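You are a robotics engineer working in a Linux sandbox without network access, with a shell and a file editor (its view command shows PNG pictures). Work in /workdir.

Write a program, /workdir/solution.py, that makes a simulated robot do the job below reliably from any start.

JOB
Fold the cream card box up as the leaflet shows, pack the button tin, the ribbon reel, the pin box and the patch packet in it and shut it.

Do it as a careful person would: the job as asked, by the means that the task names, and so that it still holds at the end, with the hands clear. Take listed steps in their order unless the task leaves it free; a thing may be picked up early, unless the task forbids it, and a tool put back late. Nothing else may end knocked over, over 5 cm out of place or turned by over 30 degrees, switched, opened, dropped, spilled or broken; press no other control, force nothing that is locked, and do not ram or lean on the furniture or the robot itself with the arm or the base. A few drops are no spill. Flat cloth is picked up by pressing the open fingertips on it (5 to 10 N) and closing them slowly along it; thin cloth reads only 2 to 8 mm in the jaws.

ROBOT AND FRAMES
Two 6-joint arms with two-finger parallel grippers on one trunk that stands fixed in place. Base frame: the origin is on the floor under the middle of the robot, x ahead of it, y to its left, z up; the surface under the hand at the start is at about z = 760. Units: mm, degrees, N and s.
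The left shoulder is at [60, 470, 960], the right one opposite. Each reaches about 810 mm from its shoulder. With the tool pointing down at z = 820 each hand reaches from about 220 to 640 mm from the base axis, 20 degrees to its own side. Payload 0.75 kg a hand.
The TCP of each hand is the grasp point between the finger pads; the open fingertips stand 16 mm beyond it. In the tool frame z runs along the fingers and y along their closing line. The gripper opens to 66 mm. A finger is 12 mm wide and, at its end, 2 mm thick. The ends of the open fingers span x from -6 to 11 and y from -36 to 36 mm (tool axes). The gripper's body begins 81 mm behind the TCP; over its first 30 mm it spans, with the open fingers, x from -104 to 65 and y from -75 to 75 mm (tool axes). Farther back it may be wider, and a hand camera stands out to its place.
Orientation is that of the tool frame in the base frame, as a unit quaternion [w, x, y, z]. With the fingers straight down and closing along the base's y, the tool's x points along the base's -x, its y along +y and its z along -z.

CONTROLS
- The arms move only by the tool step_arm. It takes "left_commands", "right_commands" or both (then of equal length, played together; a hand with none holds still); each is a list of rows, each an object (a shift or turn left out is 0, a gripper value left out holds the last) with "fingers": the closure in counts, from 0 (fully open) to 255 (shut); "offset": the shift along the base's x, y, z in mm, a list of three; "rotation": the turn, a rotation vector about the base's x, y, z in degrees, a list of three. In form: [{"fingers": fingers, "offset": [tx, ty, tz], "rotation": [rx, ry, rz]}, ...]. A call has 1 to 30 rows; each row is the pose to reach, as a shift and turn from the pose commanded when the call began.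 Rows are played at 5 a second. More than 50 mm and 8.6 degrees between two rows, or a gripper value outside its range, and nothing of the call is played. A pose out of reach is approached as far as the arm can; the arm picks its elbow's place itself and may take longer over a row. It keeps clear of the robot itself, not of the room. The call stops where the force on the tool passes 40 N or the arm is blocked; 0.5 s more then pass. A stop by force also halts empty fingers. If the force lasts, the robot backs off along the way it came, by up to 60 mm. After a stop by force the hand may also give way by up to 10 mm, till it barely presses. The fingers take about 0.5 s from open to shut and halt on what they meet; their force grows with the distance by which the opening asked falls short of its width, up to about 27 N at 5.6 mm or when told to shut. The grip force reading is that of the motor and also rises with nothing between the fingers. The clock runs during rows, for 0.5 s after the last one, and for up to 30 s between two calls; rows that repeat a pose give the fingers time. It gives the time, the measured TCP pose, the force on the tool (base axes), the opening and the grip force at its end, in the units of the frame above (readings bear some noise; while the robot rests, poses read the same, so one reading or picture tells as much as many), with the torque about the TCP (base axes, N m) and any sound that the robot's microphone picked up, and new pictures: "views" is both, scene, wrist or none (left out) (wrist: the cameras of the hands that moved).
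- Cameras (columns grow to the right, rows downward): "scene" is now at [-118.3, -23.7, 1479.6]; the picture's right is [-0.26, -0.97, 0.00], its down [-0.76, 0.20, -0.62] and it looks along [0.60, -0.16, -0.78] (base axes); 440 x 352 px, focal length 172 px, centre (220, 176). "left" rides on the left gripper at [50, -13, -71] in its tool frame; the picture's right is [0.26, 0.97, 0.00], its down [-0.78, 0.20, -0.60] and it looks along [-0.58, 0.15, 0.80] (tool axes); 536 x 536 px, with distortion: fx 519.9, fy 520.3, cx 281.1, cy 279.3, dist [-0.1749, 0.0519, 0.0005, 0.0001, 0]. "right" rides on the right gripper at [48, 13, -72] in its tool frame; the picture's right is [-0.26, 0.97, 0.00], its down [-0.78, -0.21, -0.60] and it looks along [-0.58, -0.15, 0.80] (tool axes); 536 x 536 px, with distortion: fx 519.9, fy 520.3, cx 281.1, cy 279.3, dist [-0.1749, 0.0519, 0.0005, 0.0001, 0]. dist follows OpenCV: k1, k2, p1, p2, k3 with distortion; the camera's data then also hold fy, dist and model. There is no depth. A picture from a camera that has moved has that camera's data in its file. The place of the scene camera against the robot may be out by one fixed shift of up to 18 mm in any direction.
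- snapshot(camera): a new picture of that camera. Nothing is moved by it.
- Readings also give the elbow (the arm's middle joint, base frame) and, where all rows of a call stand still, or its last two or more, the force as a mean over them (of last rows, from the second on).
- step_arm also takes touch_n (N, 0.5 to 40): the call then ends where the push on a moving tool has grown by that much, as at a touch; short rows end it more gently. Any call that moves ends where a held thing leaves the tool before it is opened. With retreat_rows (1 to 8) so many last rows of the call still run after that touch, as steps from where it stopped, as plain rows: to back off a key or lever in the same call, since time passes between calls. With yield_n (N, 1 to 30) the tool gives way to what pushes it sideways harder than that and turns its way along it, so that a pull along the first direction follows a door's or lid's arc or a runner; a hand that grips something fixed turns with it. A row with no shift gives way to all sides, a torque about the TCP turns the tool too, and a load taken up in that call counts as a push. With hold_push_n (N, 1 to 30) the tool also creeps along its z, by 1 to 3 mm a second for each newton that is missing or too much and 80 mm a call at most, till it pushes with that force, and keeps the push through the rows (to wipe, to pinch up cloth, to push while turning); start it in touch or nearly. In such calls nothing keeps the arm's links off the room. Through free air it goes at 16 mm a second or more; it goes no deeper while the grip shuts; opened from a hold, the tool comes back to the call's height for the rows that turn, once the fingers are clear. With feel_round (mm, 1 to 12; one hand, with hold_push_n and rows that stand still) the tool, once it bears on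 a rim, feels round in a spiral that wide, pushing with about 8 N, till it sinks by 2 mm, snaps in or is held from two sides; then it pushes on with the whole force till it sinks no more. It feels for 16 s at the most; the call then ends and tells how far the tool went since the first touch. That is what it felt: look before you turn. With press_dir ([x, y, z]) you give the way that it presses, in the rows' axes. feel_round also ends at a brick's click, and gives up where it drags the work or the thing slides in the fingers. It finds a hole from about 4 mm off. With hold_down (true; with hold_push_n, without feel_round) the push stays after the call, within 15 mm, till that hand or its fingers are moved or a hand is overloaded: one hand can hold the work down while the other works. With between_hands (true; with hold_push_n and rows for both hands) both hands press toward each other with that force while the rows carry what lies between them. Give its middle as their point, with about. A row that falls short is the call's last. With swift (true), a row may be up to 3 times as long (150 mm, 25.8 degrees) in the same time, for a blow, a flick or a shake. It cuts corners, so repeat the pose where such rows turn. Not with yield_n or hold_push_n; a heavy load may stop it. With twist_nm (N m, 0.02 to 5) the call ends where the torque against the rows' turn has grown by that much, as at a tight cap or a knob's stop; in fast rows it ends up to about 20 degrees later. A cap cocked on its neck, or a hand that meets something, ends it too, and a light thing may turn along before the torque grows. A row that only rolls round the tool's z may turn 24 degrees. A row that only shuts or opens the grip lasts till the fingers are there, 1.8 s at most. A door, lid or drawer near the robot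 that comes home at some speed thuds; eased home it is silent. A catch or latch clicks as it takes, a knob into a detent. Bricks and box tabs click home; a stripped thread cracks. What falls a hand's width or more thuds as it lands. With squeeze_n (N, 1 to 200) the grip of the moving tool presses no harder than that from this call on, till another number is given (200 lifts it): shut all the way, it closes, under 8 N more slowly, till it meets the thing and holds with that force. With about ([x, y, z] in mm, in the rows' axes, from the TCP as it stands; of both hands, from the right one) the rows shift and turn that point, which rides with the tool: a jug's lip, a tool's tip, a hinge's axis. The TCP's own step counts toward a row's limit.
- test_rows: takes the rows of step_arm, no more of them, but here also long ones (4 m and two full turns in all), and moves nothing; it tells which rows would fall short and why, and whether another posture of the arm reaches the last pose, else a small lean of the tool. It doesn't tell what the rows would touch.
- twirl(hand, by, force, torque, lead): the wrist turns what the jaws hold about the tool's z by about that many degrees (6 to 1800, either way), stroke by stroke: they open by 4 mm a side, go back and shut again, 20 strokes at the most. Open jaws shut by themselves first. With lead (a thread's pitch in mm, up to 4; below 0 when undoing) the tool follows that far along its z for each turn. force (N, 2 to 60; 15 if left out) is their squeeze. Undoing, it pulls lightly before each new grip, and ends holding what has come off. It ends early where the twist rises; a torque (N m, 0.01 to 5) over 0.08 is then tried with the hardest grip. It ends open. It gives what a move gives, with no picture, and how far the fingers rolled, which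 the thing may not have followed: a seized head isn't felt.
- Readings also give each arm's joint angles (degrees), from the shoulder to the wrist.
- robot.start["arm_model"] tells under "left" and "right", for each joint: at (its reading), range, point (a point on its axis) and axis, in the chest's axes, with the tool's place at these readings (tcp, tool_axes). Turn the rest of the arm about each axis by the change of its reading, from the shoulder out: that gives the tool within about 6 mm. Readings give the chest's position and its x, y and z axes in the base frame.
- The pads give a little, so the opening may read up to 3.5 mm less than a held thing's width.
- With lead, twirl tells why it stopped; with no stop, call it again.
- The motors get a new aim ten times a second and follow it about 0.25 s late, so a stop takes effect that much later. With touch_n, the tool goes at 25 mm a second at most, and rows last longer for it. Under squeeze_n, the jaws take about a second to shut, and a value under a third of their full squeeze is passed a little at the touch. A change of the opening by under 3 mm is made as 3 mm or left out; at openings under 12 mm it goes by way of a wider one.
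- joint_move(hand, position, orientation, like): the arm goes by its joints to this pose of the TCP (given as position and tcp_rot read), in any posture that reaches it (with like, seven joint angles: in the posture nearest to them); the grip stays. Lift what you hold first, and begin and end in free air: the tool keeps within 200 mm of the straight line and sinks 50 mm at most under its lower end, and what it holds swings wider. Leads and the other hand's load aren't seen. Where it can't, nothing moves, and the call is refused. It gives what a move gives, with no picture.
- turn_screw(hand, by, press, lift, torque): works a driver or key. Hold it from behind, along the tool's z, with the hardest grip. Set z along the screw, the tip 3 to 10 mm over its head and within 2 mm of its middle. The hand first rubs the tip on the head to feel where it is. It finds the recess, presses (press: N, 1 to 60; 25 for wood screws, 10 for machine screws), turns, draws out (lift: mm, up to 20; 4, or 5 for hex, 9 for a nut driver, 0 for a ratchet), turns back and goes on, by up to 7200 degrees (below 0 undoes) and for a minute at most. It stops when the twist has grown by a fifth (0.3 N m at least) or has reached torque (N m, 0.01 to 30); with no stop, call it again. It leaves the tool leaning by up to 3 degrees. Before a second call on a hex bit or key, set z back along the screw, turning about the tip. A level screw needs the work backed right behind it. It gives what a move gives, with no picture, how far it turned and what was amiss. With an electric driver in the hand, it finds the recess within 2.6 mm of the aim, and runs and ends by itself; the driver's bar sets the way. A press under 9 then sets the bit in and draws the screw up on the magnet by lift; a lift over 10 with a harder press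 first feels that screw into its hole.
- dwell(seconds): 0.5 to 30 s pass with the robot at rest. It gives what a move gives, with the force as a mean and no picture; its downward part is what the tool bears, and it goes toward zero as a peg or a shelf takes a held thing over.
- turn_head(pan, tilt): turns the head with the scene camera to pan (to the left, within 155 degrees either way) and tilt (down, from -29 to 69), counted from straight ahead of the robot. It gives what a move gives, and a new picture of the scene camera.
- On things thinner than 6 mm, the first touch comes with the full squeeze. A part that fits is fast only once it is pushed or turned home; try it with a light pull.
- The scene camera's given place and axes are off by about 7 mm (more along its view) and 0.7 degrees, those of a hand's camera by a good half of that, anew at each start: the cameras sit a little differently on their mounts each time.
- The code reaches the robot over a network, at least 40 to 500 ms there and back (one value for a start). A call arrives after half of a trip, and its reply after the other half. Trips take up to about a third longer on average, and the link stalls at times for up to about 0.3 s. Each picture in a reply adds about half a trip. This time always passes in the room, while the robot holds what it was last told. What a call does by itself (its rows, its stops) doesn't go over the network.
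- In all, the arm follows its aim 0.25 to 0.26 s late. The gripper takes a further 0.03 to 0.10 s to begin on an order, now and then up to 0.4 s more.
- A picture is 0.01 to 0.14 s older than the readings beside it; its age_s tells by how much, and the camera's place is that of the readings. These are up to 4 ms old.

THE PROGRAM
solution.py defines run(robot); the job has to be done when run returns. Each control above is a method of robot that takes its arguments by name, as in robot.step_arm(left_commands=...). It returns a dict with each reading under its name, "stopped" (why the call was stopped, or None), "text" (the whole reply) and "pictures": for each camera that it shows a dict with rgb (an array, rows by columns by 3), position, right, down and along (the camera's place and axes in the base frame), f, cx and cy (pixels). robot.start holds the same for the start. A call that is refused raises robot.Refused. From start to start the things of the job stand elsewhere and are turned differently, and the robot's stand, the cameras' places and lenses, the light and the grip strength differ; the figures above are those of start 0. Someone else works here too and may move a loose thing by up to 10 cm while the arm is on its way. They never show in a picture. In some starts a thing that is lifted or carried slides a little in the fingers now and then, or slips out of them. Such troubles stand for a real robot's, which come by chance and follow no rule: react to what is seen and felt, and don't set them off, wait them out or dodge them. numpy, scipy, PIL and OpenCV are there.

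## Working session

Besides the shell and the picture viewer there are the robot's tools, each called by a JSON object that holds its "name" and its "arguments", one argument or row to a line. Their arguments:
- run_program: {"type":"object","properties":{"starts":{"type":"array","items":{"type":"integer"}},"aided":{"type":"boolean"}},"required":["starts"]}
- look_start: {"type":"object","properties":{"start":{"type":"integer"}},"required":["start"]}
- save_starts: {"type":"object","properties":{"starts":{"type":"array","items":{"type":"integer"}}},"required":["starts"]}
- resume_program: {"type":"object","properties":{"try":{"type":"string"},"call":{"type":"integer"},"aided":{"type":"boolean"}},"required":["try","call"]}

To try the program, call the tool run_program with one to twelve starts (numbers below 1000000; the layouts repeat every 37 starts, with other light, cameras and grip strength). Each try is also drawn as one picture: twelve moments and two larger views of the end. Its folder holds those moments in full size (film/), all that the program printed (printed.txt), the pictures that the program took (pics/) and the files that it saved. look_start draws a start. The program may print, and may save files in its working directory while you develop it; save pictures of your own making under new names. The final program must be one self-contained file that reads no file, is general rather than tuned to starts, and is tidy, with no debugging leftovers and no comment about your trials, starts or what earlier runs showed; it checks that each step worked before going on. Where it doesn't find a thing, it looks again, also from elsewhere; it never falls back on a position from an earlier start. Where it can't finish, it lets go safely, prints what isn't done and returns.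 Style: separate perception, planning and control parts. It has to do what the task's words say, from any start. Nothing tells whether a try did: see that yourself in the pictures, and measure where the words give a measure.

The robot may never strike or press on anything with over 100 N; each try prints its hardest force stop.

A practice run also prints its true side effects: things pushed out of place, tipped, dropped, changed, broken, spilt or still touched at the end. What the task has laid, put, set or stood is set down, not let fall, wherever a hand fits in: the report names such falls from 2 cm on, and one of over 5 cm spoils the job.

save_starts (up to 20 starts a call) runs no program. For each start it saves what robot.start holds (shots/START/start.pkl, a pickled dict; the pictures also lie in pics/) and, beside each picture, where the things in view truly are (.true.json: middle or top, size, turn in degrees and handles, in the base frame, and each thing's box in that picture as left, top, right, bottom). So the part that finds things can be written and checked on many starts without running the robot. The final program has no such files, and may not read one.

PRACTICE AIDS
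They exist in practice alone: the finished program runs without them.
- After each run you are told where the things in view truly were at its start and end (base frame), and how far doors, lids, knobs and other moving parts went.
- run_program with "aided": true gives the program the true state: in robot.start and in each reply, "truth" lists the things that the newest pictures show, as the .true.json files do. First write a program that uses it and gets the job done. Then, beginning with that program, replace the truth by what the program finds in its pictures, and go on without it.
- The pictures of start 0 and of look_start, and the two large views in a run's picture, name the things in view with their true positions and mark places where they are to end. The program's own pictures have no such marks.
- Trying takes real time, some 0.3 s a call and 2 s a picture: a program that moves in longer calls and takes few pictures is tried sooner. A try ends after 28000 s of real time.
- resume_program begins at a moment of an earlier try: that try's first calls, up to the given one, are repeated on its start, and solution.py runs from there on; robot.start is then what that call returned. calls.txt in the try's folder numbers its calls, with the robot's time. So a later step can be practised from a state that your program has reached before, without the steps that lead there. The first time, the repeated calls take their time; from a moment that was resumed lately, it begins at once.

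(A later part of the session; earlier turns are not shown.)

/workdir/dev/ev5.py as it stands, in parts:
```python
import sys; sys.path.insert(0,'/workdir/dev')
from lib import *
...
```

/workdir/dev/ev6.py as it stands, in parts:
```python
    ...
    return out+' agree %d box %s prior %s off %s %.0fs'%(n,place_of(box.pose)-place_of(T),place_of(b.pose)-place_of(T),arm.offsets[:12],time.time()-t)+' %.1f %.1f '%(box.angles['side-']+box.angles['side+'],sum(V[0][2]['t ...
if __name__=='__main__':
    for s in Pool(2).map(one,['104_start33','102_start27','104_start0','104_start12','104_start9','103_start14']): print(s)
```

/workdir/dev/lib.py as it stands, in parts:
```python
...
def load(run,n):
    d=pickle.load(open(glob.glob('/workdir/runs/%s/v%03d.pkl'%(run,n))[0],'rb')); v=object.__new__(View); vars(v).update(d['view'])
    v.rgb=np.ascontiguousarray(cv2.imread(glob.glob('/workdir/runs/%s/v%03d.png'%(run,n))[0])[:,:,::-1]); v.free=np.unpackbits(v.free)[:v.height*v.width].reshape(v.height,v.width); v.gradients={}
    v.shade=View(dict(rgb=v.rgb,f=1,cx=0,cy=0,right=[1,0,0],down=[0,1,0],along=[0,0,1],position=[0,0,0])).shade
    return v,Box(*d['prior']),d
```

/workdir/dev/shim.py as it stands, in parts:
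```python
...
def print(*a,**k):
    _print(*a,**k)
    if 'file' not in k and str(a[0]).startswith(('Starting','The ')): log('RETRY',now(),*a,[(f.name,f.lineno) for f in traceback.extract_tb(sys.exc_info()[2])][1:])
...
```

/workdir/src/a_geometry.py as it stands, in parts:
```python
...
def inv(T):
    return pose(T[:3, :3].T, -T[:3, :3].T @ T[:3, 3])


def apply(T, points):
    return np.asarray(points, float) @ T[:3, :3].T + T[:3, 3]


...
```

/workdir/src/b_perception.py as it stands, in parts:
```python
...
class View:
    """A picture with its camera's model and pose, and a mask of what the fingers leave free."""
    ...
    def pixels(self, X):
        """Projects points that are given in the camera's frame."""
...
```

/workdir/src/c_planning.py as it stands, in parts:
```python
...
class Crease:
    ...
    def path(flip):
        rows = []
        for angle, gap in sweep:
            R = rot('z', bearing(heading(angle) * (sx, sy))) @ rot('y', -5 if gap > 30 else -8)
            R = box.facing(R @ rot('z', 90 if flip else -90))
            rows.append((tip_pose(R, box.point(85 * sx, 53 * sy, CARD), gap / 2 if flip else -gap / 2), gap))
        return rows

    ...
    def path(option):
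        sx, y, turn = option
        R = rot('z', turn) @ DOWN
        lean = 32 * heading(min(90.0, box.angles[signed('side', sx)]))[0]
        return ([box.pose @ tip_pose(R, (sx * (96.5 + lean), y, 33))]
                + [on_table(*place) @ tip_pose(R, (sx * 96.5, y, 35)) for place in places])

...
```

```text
truly, at the start (base frame, mm): cream card box middle [403.0, -257.0, 761.0], turned -171.0 degrees; button tin middle [338.0, 101.0, 774.0], turned 79.0 degrees; cream card box inside top [403.0, -259.0, 763.0], turned -171.0 degrees; ribbon reel middle [439.0, 169.0, 774.0], turned 79.0 degrees; pin box middle [355.0, 185.0, 773.0], turned 79.0 degrees; patch packet middle [423.0, 84.0, 774.0], turned 79.0 degrees; wooden tray middle [389.0, 135.0, 766.0], turned 79.0 degrees; cream card box right side middle [282.0, -277.0, 761.0], turned to 0.0 degrees (shut 90.0, open 0.0); cream card box front wall middle [384.0, -141.0, 761.0], turned to -0.0 degrees (shut 90.0, open 0.0); cream card box inner wall middle [374.0, -85.0, 761.0], turned to 0.0 degrees (shut 90.0, open 0.0); cream card box right front ear middle [263.0, -161.0, 761.0], turned to 0.0 degrees (shut 90.0, open 0.0); cream card box wall top middle [379.0, -113.0, 761.0], turned to 0.0 degrees (shut 90.0, open 0.0); cream card box back wall middle [422.0, -373.0, 761.0], turned to 0.0 degrees (shut 90.0, open 0.0); cream card box left side middle [523.0, -237.0, 761.0], turned to 0.0 degrees (shut 90.0, open 0.0); cream card box right back ear middle [301.0, -392.0, 761.0], turned to 0.0 degrees (shut 90.0, open 0.0); cream card box left front ear middle [504.0, -121.0, 761.0], turned to -0.0 degrees (shut 90.0, open 0.0)
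truly, at the end (base frame, mm): cream card box middle [383.0, -203.0, 761.0], turned 174.0 degrees; blue shorts middle [369.0, 441.0, 791.0], its own corners (two of the hem, then the upper outer ends) [[320.0, 457.0, 761.0], [362.0, 341.0, 761.0], [403.0, 390.0, 761.0], [400.0, 435.0, 761.0]], the middle of its top edge [462.0, 471.0, 765.0], 26% lying open; cream card box back wall middle [373.0, -295.0, 787.0], turned to 87.6 degrees (shut 90.0, open 0.0); cream card box right back ear middle [306.0, -284.0, 787.0], turned to 89.5 degrees (shut 90.0, open 0.0); wooden tray middle [389.0, 135.0, 766.0], turned 79.0 degrees; red t-shirt middle [586.0, 450.0, 792.0], its own corners (two of the hem, then the upper outer ends) [[507.0, 446.0, 761.0], [579.0, 454.0, 761.0], [635.0, 352.0, 761.0], [531.0, 527.0, 761.0]], the middle of its top edge [670.0, 428.0, 765.0], 20% lying open; cream card box lid middle [382.0, -210.0, 812.0], turned to 92.6 degrees (shut 90.0, open 0.0); cream card box right lid wing middle [294.0, -197.0, 792.0], turned to 98.7 degrees (shut 90.0, open 0.0); cream card box right side middle [287.0, -193.0, 787.0], turned to 89.8 degrees (shut 90.0, open 0.0); wrist strap middle [576.0, -730.0, 762.0]
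truly, parts that move: cream card box right side turns from 90 (shut) to 0 (open) degrees: 0 at the start, 0 to 149 on the way, 89.8 at the end; cream card box front wall turns from 90 (shut) to 0 (open) degrees: -0 at the start, -0.1 to 90.6 on the way, 89.5 at the end; cream card box inner wall turns from 90 (shut) to 0 (open) degrees: 0 at the start, 0 to 154.8 on the way, 98.6 at the end; cream card box right front ear turns from 90 (shut) to 0 (open) degrees: 0 at the start, -28.6 to 150.6 on the way, 89.6 at the end; cream card box wall top turns from 90 (shut) to 0 (open) degrees: 0 at the start, -0.2 to 82.2 on the way, 80.5 at the end; cream card box back wall turns from 90 (shut) to 0 (open) degrees: 0 at the start, -2 to 90.6 on the way, 87.6 at the end; cream card box left side turns from 90 (shut) to 0 (open) degrees: 0 at the start, 0 to 145.7 on the way, 91 at the end; cream card box right back ear turns from 90 (shut) to 0 (open) degrees: 0 at the start, -28.9 to 172 on the way, 89.5 at the end

start 46: the program ran to its end; ended at 2532 s after 1269 calls; force stops 1, the hardest at 40 N; side effects: none; picture: runs/106_start46/film.png
truly, at the start (base frame, mm): cream card box middle [495.0, -400.0, 761.0], turned 180.0 degrees; button tin middle [394.0, -34.0, 774.0], turned 101.0 degrees; cream card box inside top [495.0, -402.0, 763.0], turned 180.0 degrees; ribbon reel middle [462.0, 67.0, 774.0], turned 101.0 degrees; pin box middle [378.0, 50.0, 773.0], turned 101.0 degrees; patch packet middle [479.0, -18.0, 774.0], turned 101.0 degrees; wooden tray middle [428.0, 16.0, 766.0], turned 101.0 degrees; cream card box right side middle [373.0, -400.0, 761.0], turned to 0.0 degrees (shut 90.0, open 0.0); cream card box right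 back ear middle [373.0, -517.0, 761.0], turned to 0.0 degrees (shut 90.0, open 0.0); cream card box back wall middle [495.0, -518.0, 761.0], turned to -0.0 degrees (shut 90.0, open 0.0); cream card box right front ear middle [373.0, -283.0, 761.0], turned to -0.0 degrees (shut 90.0, open 0.0); cream card box front wall middle [495.0, -283.0, 761.0], turned to -0.0 degrees (shut 90.0, open 0.0); cream card box wall top middle [495.0, -254.0, 761.0], turned to 0.0 degrees (shut 90.0, open 0.0); cream card box right lid wing middle [383.0, -633.0, 761.0], turned to 0.0 degrees (shut 90.0, open 0.0); cream card box left side middle [617.0, -400.0, 761.0], turned to -0.0 degrees (shut 90.0, open 0.0); cream card box inner wall middle [495.0, -226.0, 761.0], turned to 0.0 degrees (shut 90.0, open 0.0)
truly, at the end (base frame, mm): cream card box middle [416.0, -204.0, 761.0], turned 173.0 degrees; blue shorts middle [419.0, 291.0, 791.0], its own corners (two of the hem, then the upper outer ends) [[370.0, 307.0, 761.0], [412.0, 191.0, 761.0], [453.0, 240.0, 761.0], [450.0, 285.0, 761.0]], the middle of its top edge [512.0, 321.0, 765.0], 26% lying open; cream card box back wall middle [405.0, -296.0, 787.0], turned to 87.5 degrees (shut 90.0, open 0.0); red t-shirt middle [636.0, 300.0, 792.0], its own corners (two of the hem, then the upper outer ends) [[557.0, 296.0, 761.0], [629.0, 304.0, 761.0], [685.0, 202.0, 761.0], [581.0, 377.0, 761.0]], the middle of its top edge [720.0, 278.0, 765.0], 20% lying open; cream card box lid middle [415.0, -211.0, 813.0], turned to 92.3 degrees (shut 90.0, open 0.0); cream card box right lid wing middle [326.0, -197.0, 793.0], turned to 95.2 degrees (shut 90.0, open 0.0); cream card box right side middle [320.0, -192.0, 787.0], turned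 to 90.1 degrees (shut 90.0, open 0.0); wooden tray middle [429.0, 16.0, 766.0], turned 101.0 degrees; cream card box left lid wing middle [504.0, -218.0, 793.0], turned to 98.3 degrees (shut 90.0, open 0.0); cream card box left side middle [511.0, -215.0, 787.0], turned to 90.8 degrees (shut 90.0, open 0.0)
truly, parts that move: cream card box right side turns from 90 (shut) to 0 (open) degrees: 0 at the start, 0 to 146.2 on the way, 90.1 at the end; cream card box right back ear turns from 90 (shut) to 0 (open) degrees: 0 at the start, -22.9 to 168.5 on the way, 89.5 at the end; cream card box back wall turns from 90 (shut) to 0 (open) degrees: -0 at the start, -1.1 to 90.5 on the way, 87.5 at the end; cream card box right front ear turns from 90 (shut) to 0 (open) degrees: -0 at the start, -22.7 to 150.1 on the way, 89.6 at the end; cream card box front wall turns from 90 (shut) to 0 (open) degrees: -0 at the start, -0.7 to 94.9 on the way, 89.4 at the end; cream card box wall top turns from 90 (shut) to 0 (open) degrees: 0 at the start, -2.5 to 89.3 on the way, 87.5 at the end; cream card box right lid wing turns from 90 (shut) to 0 (open) degrees: 0 at the start, -0.1 to 170 on the way, 95.2 at the end; cream card box left side turns from 90 (shut) to 0 (open) degrees: -0 at the start, -0 to 139 on the way, 90.8 at the end

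start 50: the program ran to its end; ended at 2514 s after 1225 calls; force stops 1, the hardest at 40 N; side effects: none; picture: runs/106_start50/film.png
truly, at the start (base frame, mm): cream card box middle [461.0, -402.0, 761.0], turned -170.0 degrees; button tin middle [469.0, -26.0, 774.0], turned 169.0 degrees; cream card box inside top [461.0, -403.0, 763.0], turned -170.0 degrees; ribbon reel middle [402.0, 75.0, 774.0], turned 169.0 degrees; pin box middle [385.0, -9.0, 773.0], turned 169.0 degrees; patch packet middle [486.0, 58.0, 774.0], turned 169.0 degrees; wooden tray middle [435.0, 25.0, 766.0], turned 169.0 degrees; blue shorts middle [419.0, 291.0, 791.0], its own corners (two of the hem, then the upper outer ends) [[370.0, 307.0, 761.0], [412.0, 192.0, 761.0], [453.0, 240.0, 761.0], [450.0, 285.0, 761.0]], the middle of its top edge [512.0, 321.0, 765.0], 26% lying open; cream card box front wall middle [441.0, -286.0, 761.0], turned to -0.0 degrees (shut 90.0, open 0.0); cream card box right side middle [341.0, -423.0, 761.0], turned to 0.0 degrees (shut 90.0, open 0.0); cream card box wall top middle [436.0, -258.0, 761.0], turned to 0.0 degrees (shut 90.0, open 0.0); cream card box right front ear middle [321.0, -307.0, 761.0], turned to 0.0 degrees (shut 90.0, open 0.0); cream card box inner wall middle [431.0, -230.0, 761.0], turned to 0.0 degrees (shut 90.0, open 0.0); cream card box left side middle [581.0, -380.0, 761.0], turned to -0.0 degrees (shut 90.0, open 0.0); cream card box left front ear middle [561.0, -265.0, 761.0], turned to -0.0 degrees (shut 90.0, open 0.0); cream card box back wall middle [482.0, -517.0, 761.0], turned to -0.0 degrees (shut 90.0, open 0.0)
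truly, at the end (base frame, mm): cream card box middle [395.0, -201.0, 761.0], turned 175.0 degrees; blue shorts middle [419.0, 291.0, 791.0], its own corners (two of the hem, then the upper outer ends) [[370.0, 307.0, 761.0], [412.0, 192.0, 761.0], [453.0, 240.0, 761.0], [450.0, 285.0, 761.0]], the middle of its top edge [512.0, 321.0, 765.0], 26% lying open; cream card box back wall middle [388.0, -293.0, 787.0], turned to 87.5 degrees (shut 90.0, open 0.0); red t-shirt middle [636.0, 301.0, 792.0], its own corners (two of the hem, then the upper outer ends) [[557.0, 296.0, 761.0], [629.0, 305.0, 761.0], [685.0, 202.0, 761.0], [581.0, 377.0, 761.0]], the middle of its top edge [720.0, 278.0, 765.0], 20% lying open; cream card box lid middle [395.0, -208.0, 813.0], turned to 92.1 degrees (shut 90.0, open 0.0); cream card box right side middle [300.0, -193.0, 787.0], turned to 90.5 degrees (shut 90.0, open 0.0); cream card box left lid wing middle [484.0, -212.0, 793.0], turned to 98.9 degrees (shut 90.0, open 0.0); cream card box left side middle [491.0, -209.0, 787.0], turned to 90.6 degrees (shut 90.0, open 0.0); wooden tray middle [436.0, 25.0, 766.0], turned 169.0 degrees
truly, parts that move: cream card box front wall turns from 90 (shut) to 0 (open) degrees: -0 at the start, -0.9 to 90.5 on the way, 89.5 at the end; cream card box right side turns from 90 (shut) to 0 (open) degrees: 0 at the start, 0 to 150.4 on the way, 90.5 at the end; cream card box wall top turns from 90 (shut) to 0 (open) degrees: 0 at the start, -0.1 to 80.5 on the way, 80 at the end; cream card box right front ear turns from 90 (shut) to 0 (open) degrees: 0 at the start, -35.9 to 149.1 on the way, 89.6 at the end; cream card box inner wall turns from 90 (shut) to 0 (open) degrees: 0 at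 the start, 0 to 150 on the way, 99 at the end; cream card box left side turns from 90 (shut) to 0 (open) degrees: -0 at the start, -0 to 151.6 on the way, 90.6 at the end; cream card box left front ear turns from 90 (shut) to 0 (open) degrees: -0 at the start, -46.6 to 141.4 on the way, 89.6 at the end; cream card box back wall turns from 90 (shut) to 0 (open) degrees: -0 at the start, -2.4 to 90.6 on the way, 87.5 at the end

start 52: the program ran to its end; ended at 2237 s after 1195 calls; force stops 2, the hardest at 40 N; side effects: none; picture: runs/106_start52/film.png
truly, at the start (base frame, mm): cream card box middle [423.0, -255.0, 761.0], turned -177.0 degrees; button tin middle [434.0, 39.0, 774.0], turned -172.0 degrees; cream card box inside top [423.0, -257.0, 763.0], turned -177.0 degrees; ribbon reel middle [336.0, 112.0, 774.0], turned -172.0 degrees; pin box middle [349.0, 27.0, 773.0], turned -172.0 degrees; patch packet middle [421.0, 124.0, 774.0], turned -172.0 degrees; cream card box front wall middle [416.0, -138.0, 761.0], turned to -0.0 degrees (shut 90.0, open 0.0); cream card box right side middle [301.0, -262.0, 761.0], turned to 0.0 degrees (shut 90.0, open 0.0); cream card box wall top middle [415.0, -109.0, 761.0], turned to -0.0 degrees (shut 90.0, open 0.0); cream card box right front ear middle [294.0, -145.0, 761.0], turned to 0.0 degrees (shut 90.0, open 0.0); cream card box left side middle [545.0, -248.0, 761.0], turned to -0.0 degrees (shut 90.0, open 0.0); cream card box inner wall middle [413.0, -81.0, 761.0], turned to 0.0 degrees (shut 90.0, open 0.0); cream card box back wall middle [430.0, -372.0, 761.0], turned to -0.0 degrees (shut 90.0, open 0.0); cream card box left front ear middle [538.0, -130.0, 761.0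], turned to -0.0 degrees (shut 90.0, open 0.0); cream card box right back ear middle [308.0, -379.0, 761.0], turned to 0.0 degrees (shut 90.0, open 0.0); cream card box left back ear middle [552.0, -364.0, 761.0], turned to 0.0 degrees (shut 90.0, open 0.0)
truly, at the end (base frame, mm): cream card box middle [385.0, -200.0, 761.0], turned 175.0 degrees; blue shorts middle [369.0, 441.0, 791.0], its own corners (two of the hem, then the upper outer ends) [[320.0, 457.0, 761.0], [362.0, 342.0, 761.0], [403.0, 390.0, 761.0], [400.0, 435.0, 761.0]], the middle of its top edge [462.0, 471.0, 765.0], 26% lying open; cream card box back wall middle [377.0, -292.0, 787.0], turned to 87.6 degrees (shut 90.0, open 0.0); cream card box right back ear middle [309.0, -282.0, 787.0], turned to 89.7 degrees (shut 90.0, open 0.0); red t-shirt middle [586.0, 451.0, 792.0], its own corners (two of the hem, then the upper outer ends) [[507.0, 446.0, 761.0], [579.0, 455.0, 761.0], [635.0, 352.0, 761.0], [531.0, 527.0, 761.0]], the middle of its top edge [670.0, 428.0, 765.0], 20% lying open; wooden tray middle [385.0, 76.0, 766.0], turned -172.0 degrees; cream card box lid middle [385.0, -207.0, 812.0], turned to 93.0 degrees (shut 90.0, open 0.0); cream card box right lid wing middle [296.0, -196.0, 792.0], turned to 97.8 degrees (shut 90.0, open 0.0); wrist strap middle [576.0, -730.0, 762.0]; cream card box left lid wing middle [473.0, -213.0, 792.0], turned to 99.7 degrees (shut 90.0, open 0.0); cream card box right side middle [289.0, -191.0, 787.0], turned to 89.4 degrees (shut 90.0, open 0.0); cream card box left side middle [481.0, -209.0, 787.0], turned to 89.9 degrees (shut 90.0, open 0.0)
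truly, parts that move: cream card box front wall turns from 90 (shut) to 0 (open) degrees: -0 at the start, -0.1 to 96.4 on the way, 89.6 at the end; cream card box right side turns from 90 (shut) to 0 (open) degrees: 0 at the start, 0 to 147.9 on the way, 89.4 at the end; cream card box wall top turns from 90 (shut) to 0 (open) degrees: -0 at the start, -0.3 to 80.7 on the way, 79 at the end; cream card box right front ear turns from 90 (shut) to 0 (open) degrees: 0 at the start, -27.1 to 145.5 on the way, 89.6 at the end; cream card box left side turns from 90 (shut) to 0 (open) degrees: -0 at the start, -0 to 161.6 on the way, 89.9 at the end; cream card box inner wall turns from 90 (shut) to 0 (open) degrees: 0 at the start, 0 to 155.1 on the way, 100 at the end; cream card box back wall turns from 90 (shut) to 0 (open) degrees: -0 at the start, -2.5 to 90.5 on the way, 87.6 at the end; cream card box left front ear turns from 90 (shut) to 0 (open) degrees: -0 at the start, -78.9 to 142.9 on the way, 89.6 at the end
```

View /workdir/runs/106_start62/film.png

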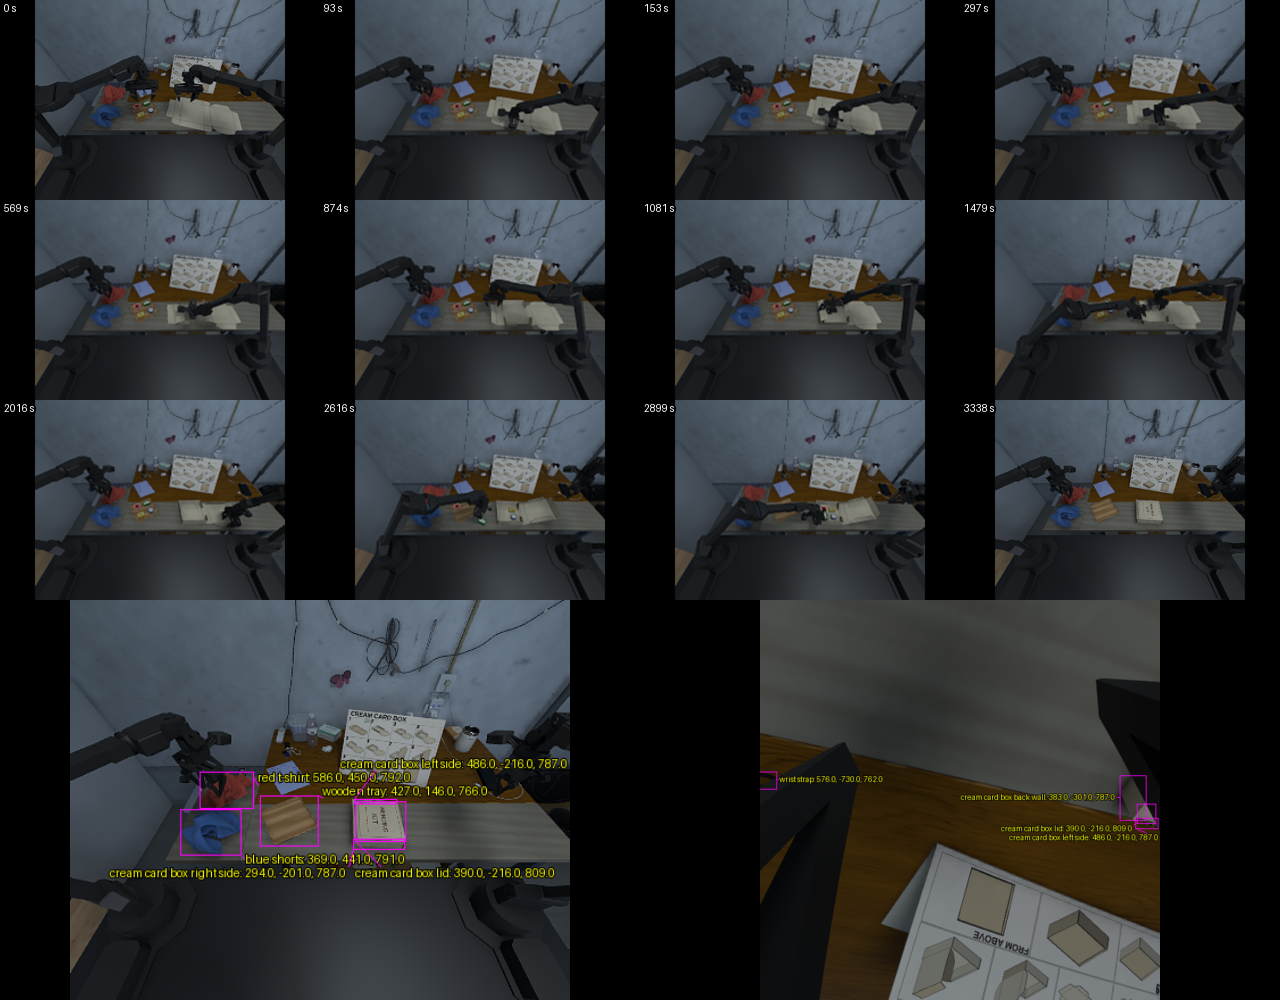

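View /workdir/runs/106_start44/film.png

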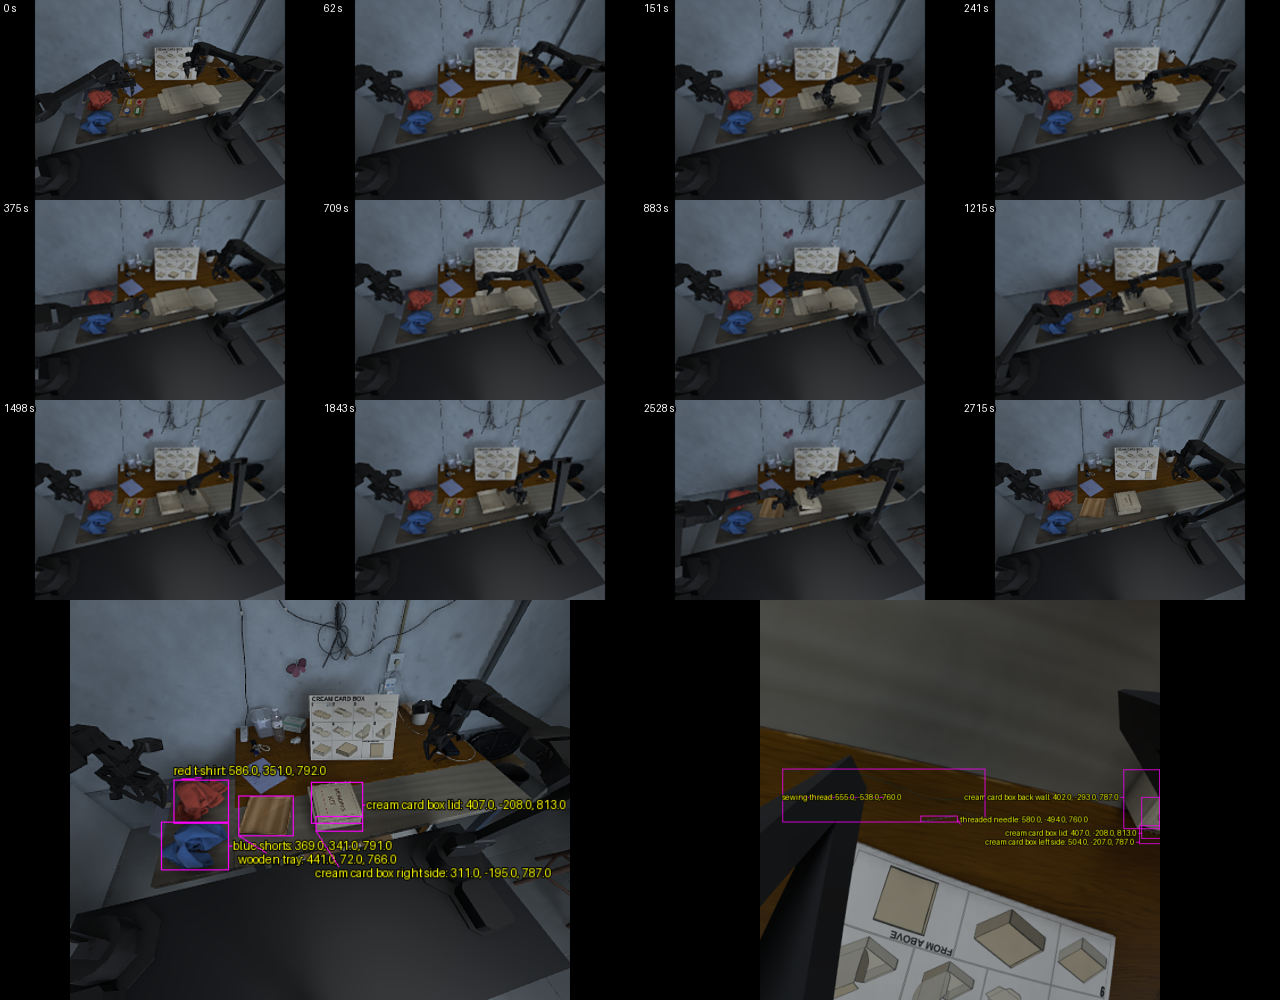

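```bash
cd /workdir; ls runs/106_start62 runs/106_start62/film; ls runs/106_start62/pics | tail -30; ls shots | tr '\n' ' '; grep -l -i "needle" shots/*/pics/*.true.json shots/*/*.true.json 2>/dev/null | head -30
```

```text
runs/106_start62:
calls.txt
film
film.png
pics
printed.txt
solution.py

runs/106_start62/film:
00_0s.png
01_93s.png
02_153s.png
03_297s.png
04_569s.png
05_874s.png
06_1081s.png
07_1479s.png
08_2016s.png
09_2616s.png
10_2899s.png
11_3338s.png
700_right.json
700_right.png
785_right.json
785_right.png
787_right.json
787_right.png
811_right.json
811_right.png
835_right.json
835_right.png
846_right.json
846_right.png
864_right.json
864_right.png
866_right.json
866_right.png
894_right.json
894_right.png
915_right.json
915_right.png
932_right.json
932_right.png
942_right.json
942_right.png
958_right.json
958_right.png
960_right.json
960_right.png
987_right.json
987_right.png
0 1 10 11 12 13 14 15 16 17 18 19 2 20 21 22 23 24 25 26 27 28 29 3 30 31 32 33 34 35 36 4 5 6 7 8 9 
```

```bash
cd /workdir; ls runs/106_start62/pics/*.png | xargs -n1 basename | sort -n | tail -22 | tr '\n' ' '; python3 - <<'E'
import cv2,glob,numpy as np,os
fs=sorted(glob.glob('runs/106_start62/pics/*.png'),key=lambda f:int(os.path.basename(f).split('_')[0]))[-16:]
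ims=[]
for f in fs:
    im=cv2.imread(f); im=cv2.resize((255*(im/255.)**.7).astype(np.uint8),(340,340)); cv2.putText(im,os.path.basename(f)[:-4],(4,16),0,.55,(0,255,255),1); ims.append(im)
cv2.imwrite('v/a.png',np.vstack([np.hstack(ims[i:i+4]) for i in range(0,16,4)]))
E
grep -l -i "needle" -r shots runs/0*/ --include=*.json --include=*.txt 2>/dev/null | head; ls shots/7 shots/7/pics; ls -d runs/*start7 runs/*start11
```

```text
1391_right.png 1393_right.png 1395_right.png 1396_right.png 1399_left.png 1405_right.png 1423_left.png 1466_left.png 1474_right.png 1482_right.png 1484_right.png 1486_right.png 1499_right.png 1501_right.png 1503_right.png 1515_right.png 1517_right.png 1519_right.png 1524_left.png 1533_right.png 1546_left.png 1548_left.png shots/7:
pics
start.pkl

shots/7/pics:
000_left.json
000_left.png
000_left.true.json
000_right.json
000_right.png
000_right.true.json
000_scene.json
000_scene.png
000_scene.true.json
runs/071_start7
runs/074_start7
runs/075_start7
runs/085_start11
runs/085_start7
runs/089_start11
runs/090_start11
```

View /workdir/v/a.png

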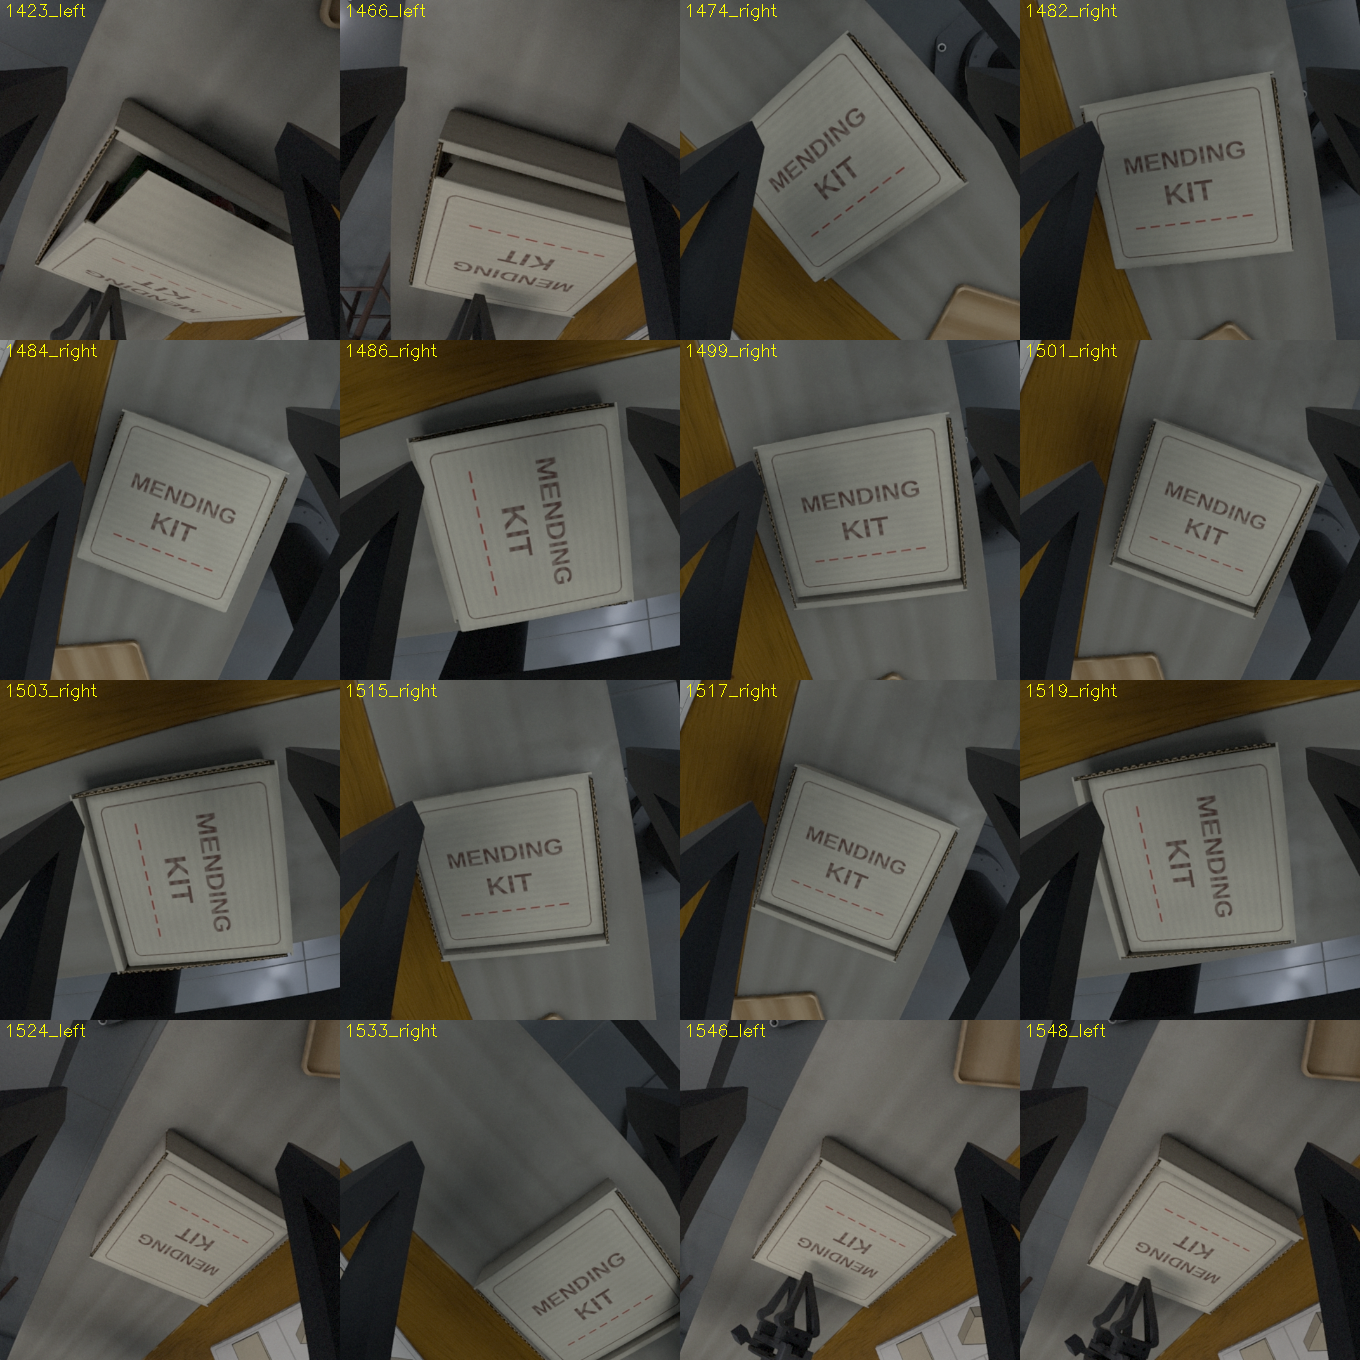

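```bash
cd /workdir; cat > dev/rect.py <<'E'
import sys,glob,os,json,cv2,numpy as np
# rectified top views of the table from a run's pictures
run=sys.argv[1]; ns=[int(a) for a in sys.argv[2:]]
fs=sorted(glob.glob('/workdir/runs/%s/pics/*.png'%run),key=lambda f:int(os.path.basename(f).split('_')[0]))
fs=[f for f in fs if 'scene' not in f]
if not ns: print([os.path.basename(f)[:-4] for f in fs]); sys.exit()
ims=[]
for n in ns:
    f=[f for f in fs if int(os.path.basename(f).split('_')[0])==n][0]
    im=cv2.imread(f); im=(255*(im/255.)**.7).astype(np.uint8); cv2.putText(im,os.path.basename(f)[:-4],(4,16),0,.55,(0,255,255),1); ims.append(im)
while len(ims)%3: ims.append(0*ims[0])
cv2.imwrite('/workdir/v/a.png',np.vstack([np.hstack(ims[i:i+3]) for i in range(0,len(ims),3)]))
E
python3 dev/rect.py 106_start44 | cut -c1-900;  python3 dev/rect.py 106_start48 | cut -c1-900; grep -n "class View" -A48 src/b_perception.py | head -120
```

```text
['000_left', '000_right', '006_right', '009_right', '011_right', '015_right', '018_right', '020_right', '025_right', '028_right', '030_right', '036_right', '039_right', '072_right', '099_right', '123_right', '142_right', '163_right', '184_right', '186_right', '199_right', '203_left', '205_left', '207_left', '210_left', '212_left', '214_left', '216_left', '218_left', '221_left', '223_left', '228_right', '257_right', '288_right', '290_right', '300_right', '322_right', '342_right', '344_right', '346_right', '366_right', '378_right', '402_right', '425_right', '449_right', '451_right', '453_right', '478_right', '480_right', '483_right', '511_right', '530_right', '551_right', '560_right', '578_right', '580_right', '582_right', '584_right', '608_right', '630_right', '639_right', '649_right', '748_right', '750_right', '780_right', '803_right', '822_right',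 '824_right', '851_right', '878_right', 
['000_left', '000_right', '006_right', '008_right', '011_right', '015_right', '018_right', '020_right', '023_right', '025_right', '030_right', '034_right', '037_right', '071_right', '100_right', '121_right', '145_right', '148_right', '158_right', '162_left', '165_left', '167_left', '169_left', '171_left', '174_left', '176_left', '178_left', '182_left', '184_left', '188_right', '212_right', '233_right', '243_right', '265_right', '274_right', '296_right', '316_right', '318_right', '341_right', '361_right', '385_right', '388_right', '390_right', '413_right', '437_right', '446_right', '464_right', '483_right', '485_right', '487_right', '489_right', '512_right', '536_right', '546_right', '555_right', '666_right', '668_right', '697_right', '721_right', '730_right', '746_right', '749_right', '778_right', '799_right', '808_right', '826_right', '846_right', '848_right', '872_right', '892_right', 
7:class View:
8-    """A picture with its camera's model and pose, and a mask of what the fingers leave free."""
9-
10-    def __init__(self, picture, T=None):
11-        self.rgb = np.ascontiguousarray(picture['rgb'])
12-        self.height, self.width = self.rgb.shape[:2]
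13-        self.focal = np.array([picture['f'], picture.get('fy', picture['f'])])
14-        self.centre = np.array([picture['cx'], picture['cy']])
15-        self.dist = np.array(picture.get('dist', np.zeros(5)), float)
16-        axes = np.array([picture['right'], picture['down'], picture['along']], float).T
17-        self.pose = pose(ortho(axes), picture['position']) if T is None else T
18-        self.shade = np.log(self.rgb.astype(np.float32) @ np.float32([0.15, 0.35, 0.5]) + 10)
19-        self.free = np.zeros((self.height, self.width), np.uint8)
20-        self.free[3:-3, 3:-3] = 1
21-        self.gradients = {}
22-        self.joints = None
23-
24-    def mask_fingers(self, mount, gap, margin):
25-        for sign in (1, -1):
26-            points = apply(inv(mount), finger_points(sign, gap))
27-            outline = np.clip(self.pixels(points[points[:, 2] > 3]), -3000, 3000).astype(np.int32)
28-            hidden = cv2.fillConvexPoly(np.zeros_like(self.free), cv2.convexHull(outline), 1)
29-            self.free[cv2.dilate(hidden, np.ones((2 * margin + 1,) * 2, np.uint8)) > 0] = 0
30-
31-    def pixels(self, X):
32-        """Projects points that are given in the camera's frame."""
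33-        depth = np.maximum(X[..., 2], 1.0)
34-        x, y = X[..., 0] / depth, X[..., 1] / depth
35-        k1, k2, p1, p2, _ = self.dist
36-        r2 = np.minimum(x * x + y * y, 1.2)
37-        k = 1 + k1 * r2 + k2 * r2 * r2
38-        bent = [x * k + 2 * p1 * x * y + p2 * (r2 + 2 * x * x), y * k + p1 * (r2 + 2 * y * y) + 2 * p2 * x * y]
39-        return np.stack(bent, -1) * self.focal + self.centre
40-
41-    def project(self, points):
42-        return self.pixels(apply(inv(self.pose), points))
43-
44-    def on_level(self, uv, height):
45-        """Roughly, the point at that height that shows at a pixel."""
46-        ray = self.pose[:3, :3] @ (*(uv - self.centre) / self.focal, 1)
47-        return self.pose[:3, 3] + ray * (height - self.pose[2, 3]) / min(ray[2], -0.05)
48-
49-    def shows(self, uv):
50-        u = np.clip(np.rint(uv[..., 0]), 0, self.width - 1).astype(int)
51-        v = np.clip(np.rint(uv[..., 1]), 0, self.height - 1).astype(int)
52-        return self.free[v, u] > 0
53-
54-    def darkening(self, uv, normals, blur):
55-        """How much darker the picture gets across the normals."""
```

```bash
cd /workdir; cat > dev/top.py <<'E'
import sys,glob,os,json,cv2,numpy as np
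sys.path.insert(0,'/workdir/dev')
from lib import *
def top(f,x0=220,x1=700,y0=-800,y1=-100,s=1.0):
    d=json.load(open(f[:-4]+'.json')); d['rgb']=cv2.imread(f)
    v=View(d); X,Y=np.meshgrid(np.arange(x1,x0,-s),np.arange(y1,y0,-s),indexing='ij')
    P=np.stack([X,Y,X*0+760],-1).reshape(-1,3); C=apply(inv(v.pose),P); uv=v.pixels(C).reshape(*X.shape,2).astype(np.float32)
    bad=((C[:,0]**2+C[:,1]**2)>C[:,2]**2*.8).reshape(X.shape); uv[bad]=-5
    im=cv2.remap(d['rgb'],uv[...,0],uv[...,1],cv2.INTER_LINEAR); im=(255*(im/255.)**.7).astype(np.uint8)
    for x in range(300,x1,100): cv2.putText(im,str(x),(0,int((x1-x)/s)),0,.4,(0,255,0),1)
    for y in range(-700,y1,100): cv2.putText(im,str(y),(int((y1-y)/s),im.shape[0]-3),0,.4,(0,255,0),1)
    cv2.putText(im,f.split('/')[-3][4:]+' '+os.path.basename(f)[:-4],(4,16),0,.55,(0,255,255),1); return im
if __name__=='__main__':
    ims=[]
    for a in sys.argv[1:]:
        if '_' in a: run=a; continue
        ims.append(top([f for f in glob.glob('/workdir/runs/%s/pics/*.png'%run) if int(os.path.basename(f).split('_')[0])==int(a) and 'scene' not in f][0]))
    while len(ims)%2: ims.append(0*ims[0])
    cv2.imwrite('/workdir/v/a.png',np.vstack([np.hstack(ims[i:i+2]) for i in range(0,len(ims),2)]))
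E
python3 dev/top.py 106_start44 11 25 30 36 106_start48 11 25
```

```text
(no output)
```

View /workdir/v/a.png

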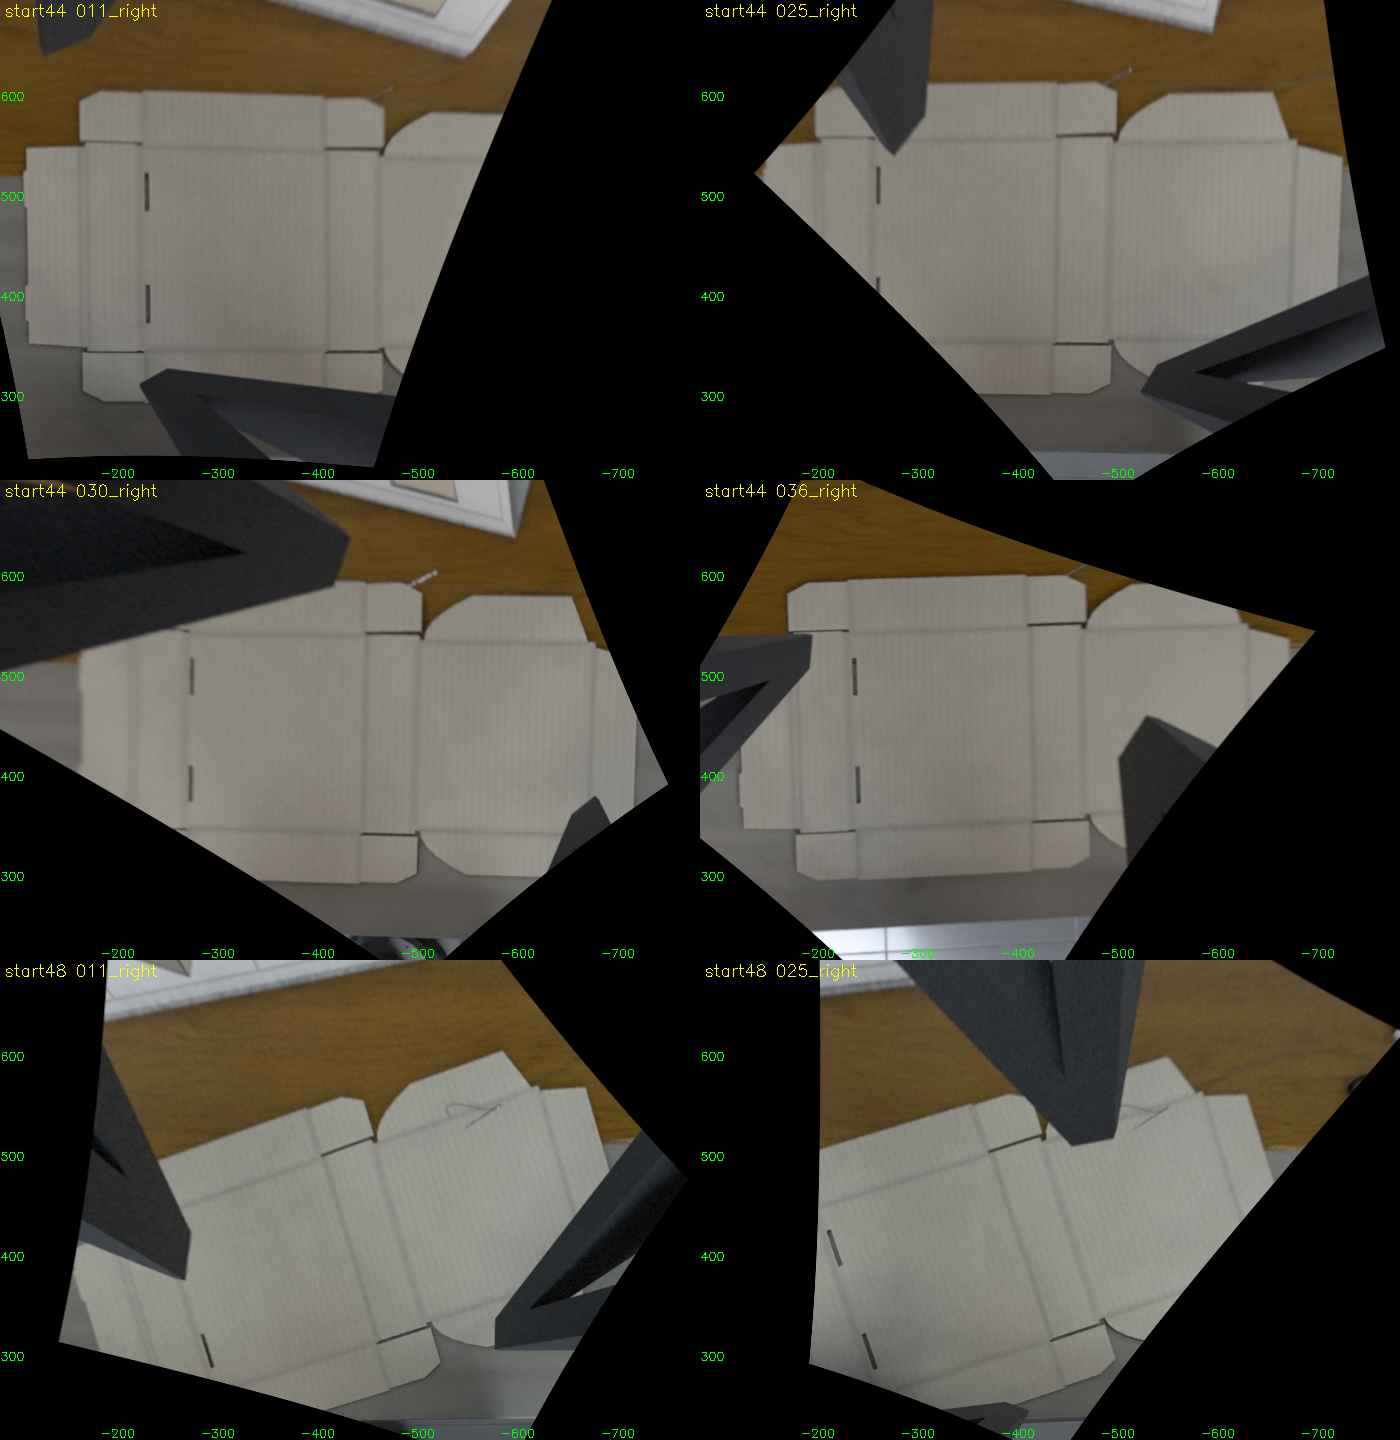

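```bash
cd /workdir; python3 - <<'E'
import sys; sys.path.insert(0,'dev')
from top import *
fs=sorted(glob.glob('/workdir/runs/106_start44/pics/*right.png'),key=lambda f:int(os.path.basename(f).split('_')[0]))
ims=[]
for f in fs:
    im=top(f,470,660,-740,-400,.75)
    if (im.sum(2)>0).mean()>.6: ims.append((int(os.path.basename(f).split('_')[0]),im))
print([n for n,_ in ims])
sel=[im for n,im in ims if n>=25]; sel=[sel[i] for i in np.linspace(0,len(sel)-1,15).astype(int)]
cv2.imwrite('v/a.png',np.vstack([np.hstack(sel[i:i+3]) for i in range(0,15,3)]))
E
```

```text
[0, 6, 18, 20, 25, 30, 750, 803, 822, 824, 910, 928, 948]
```

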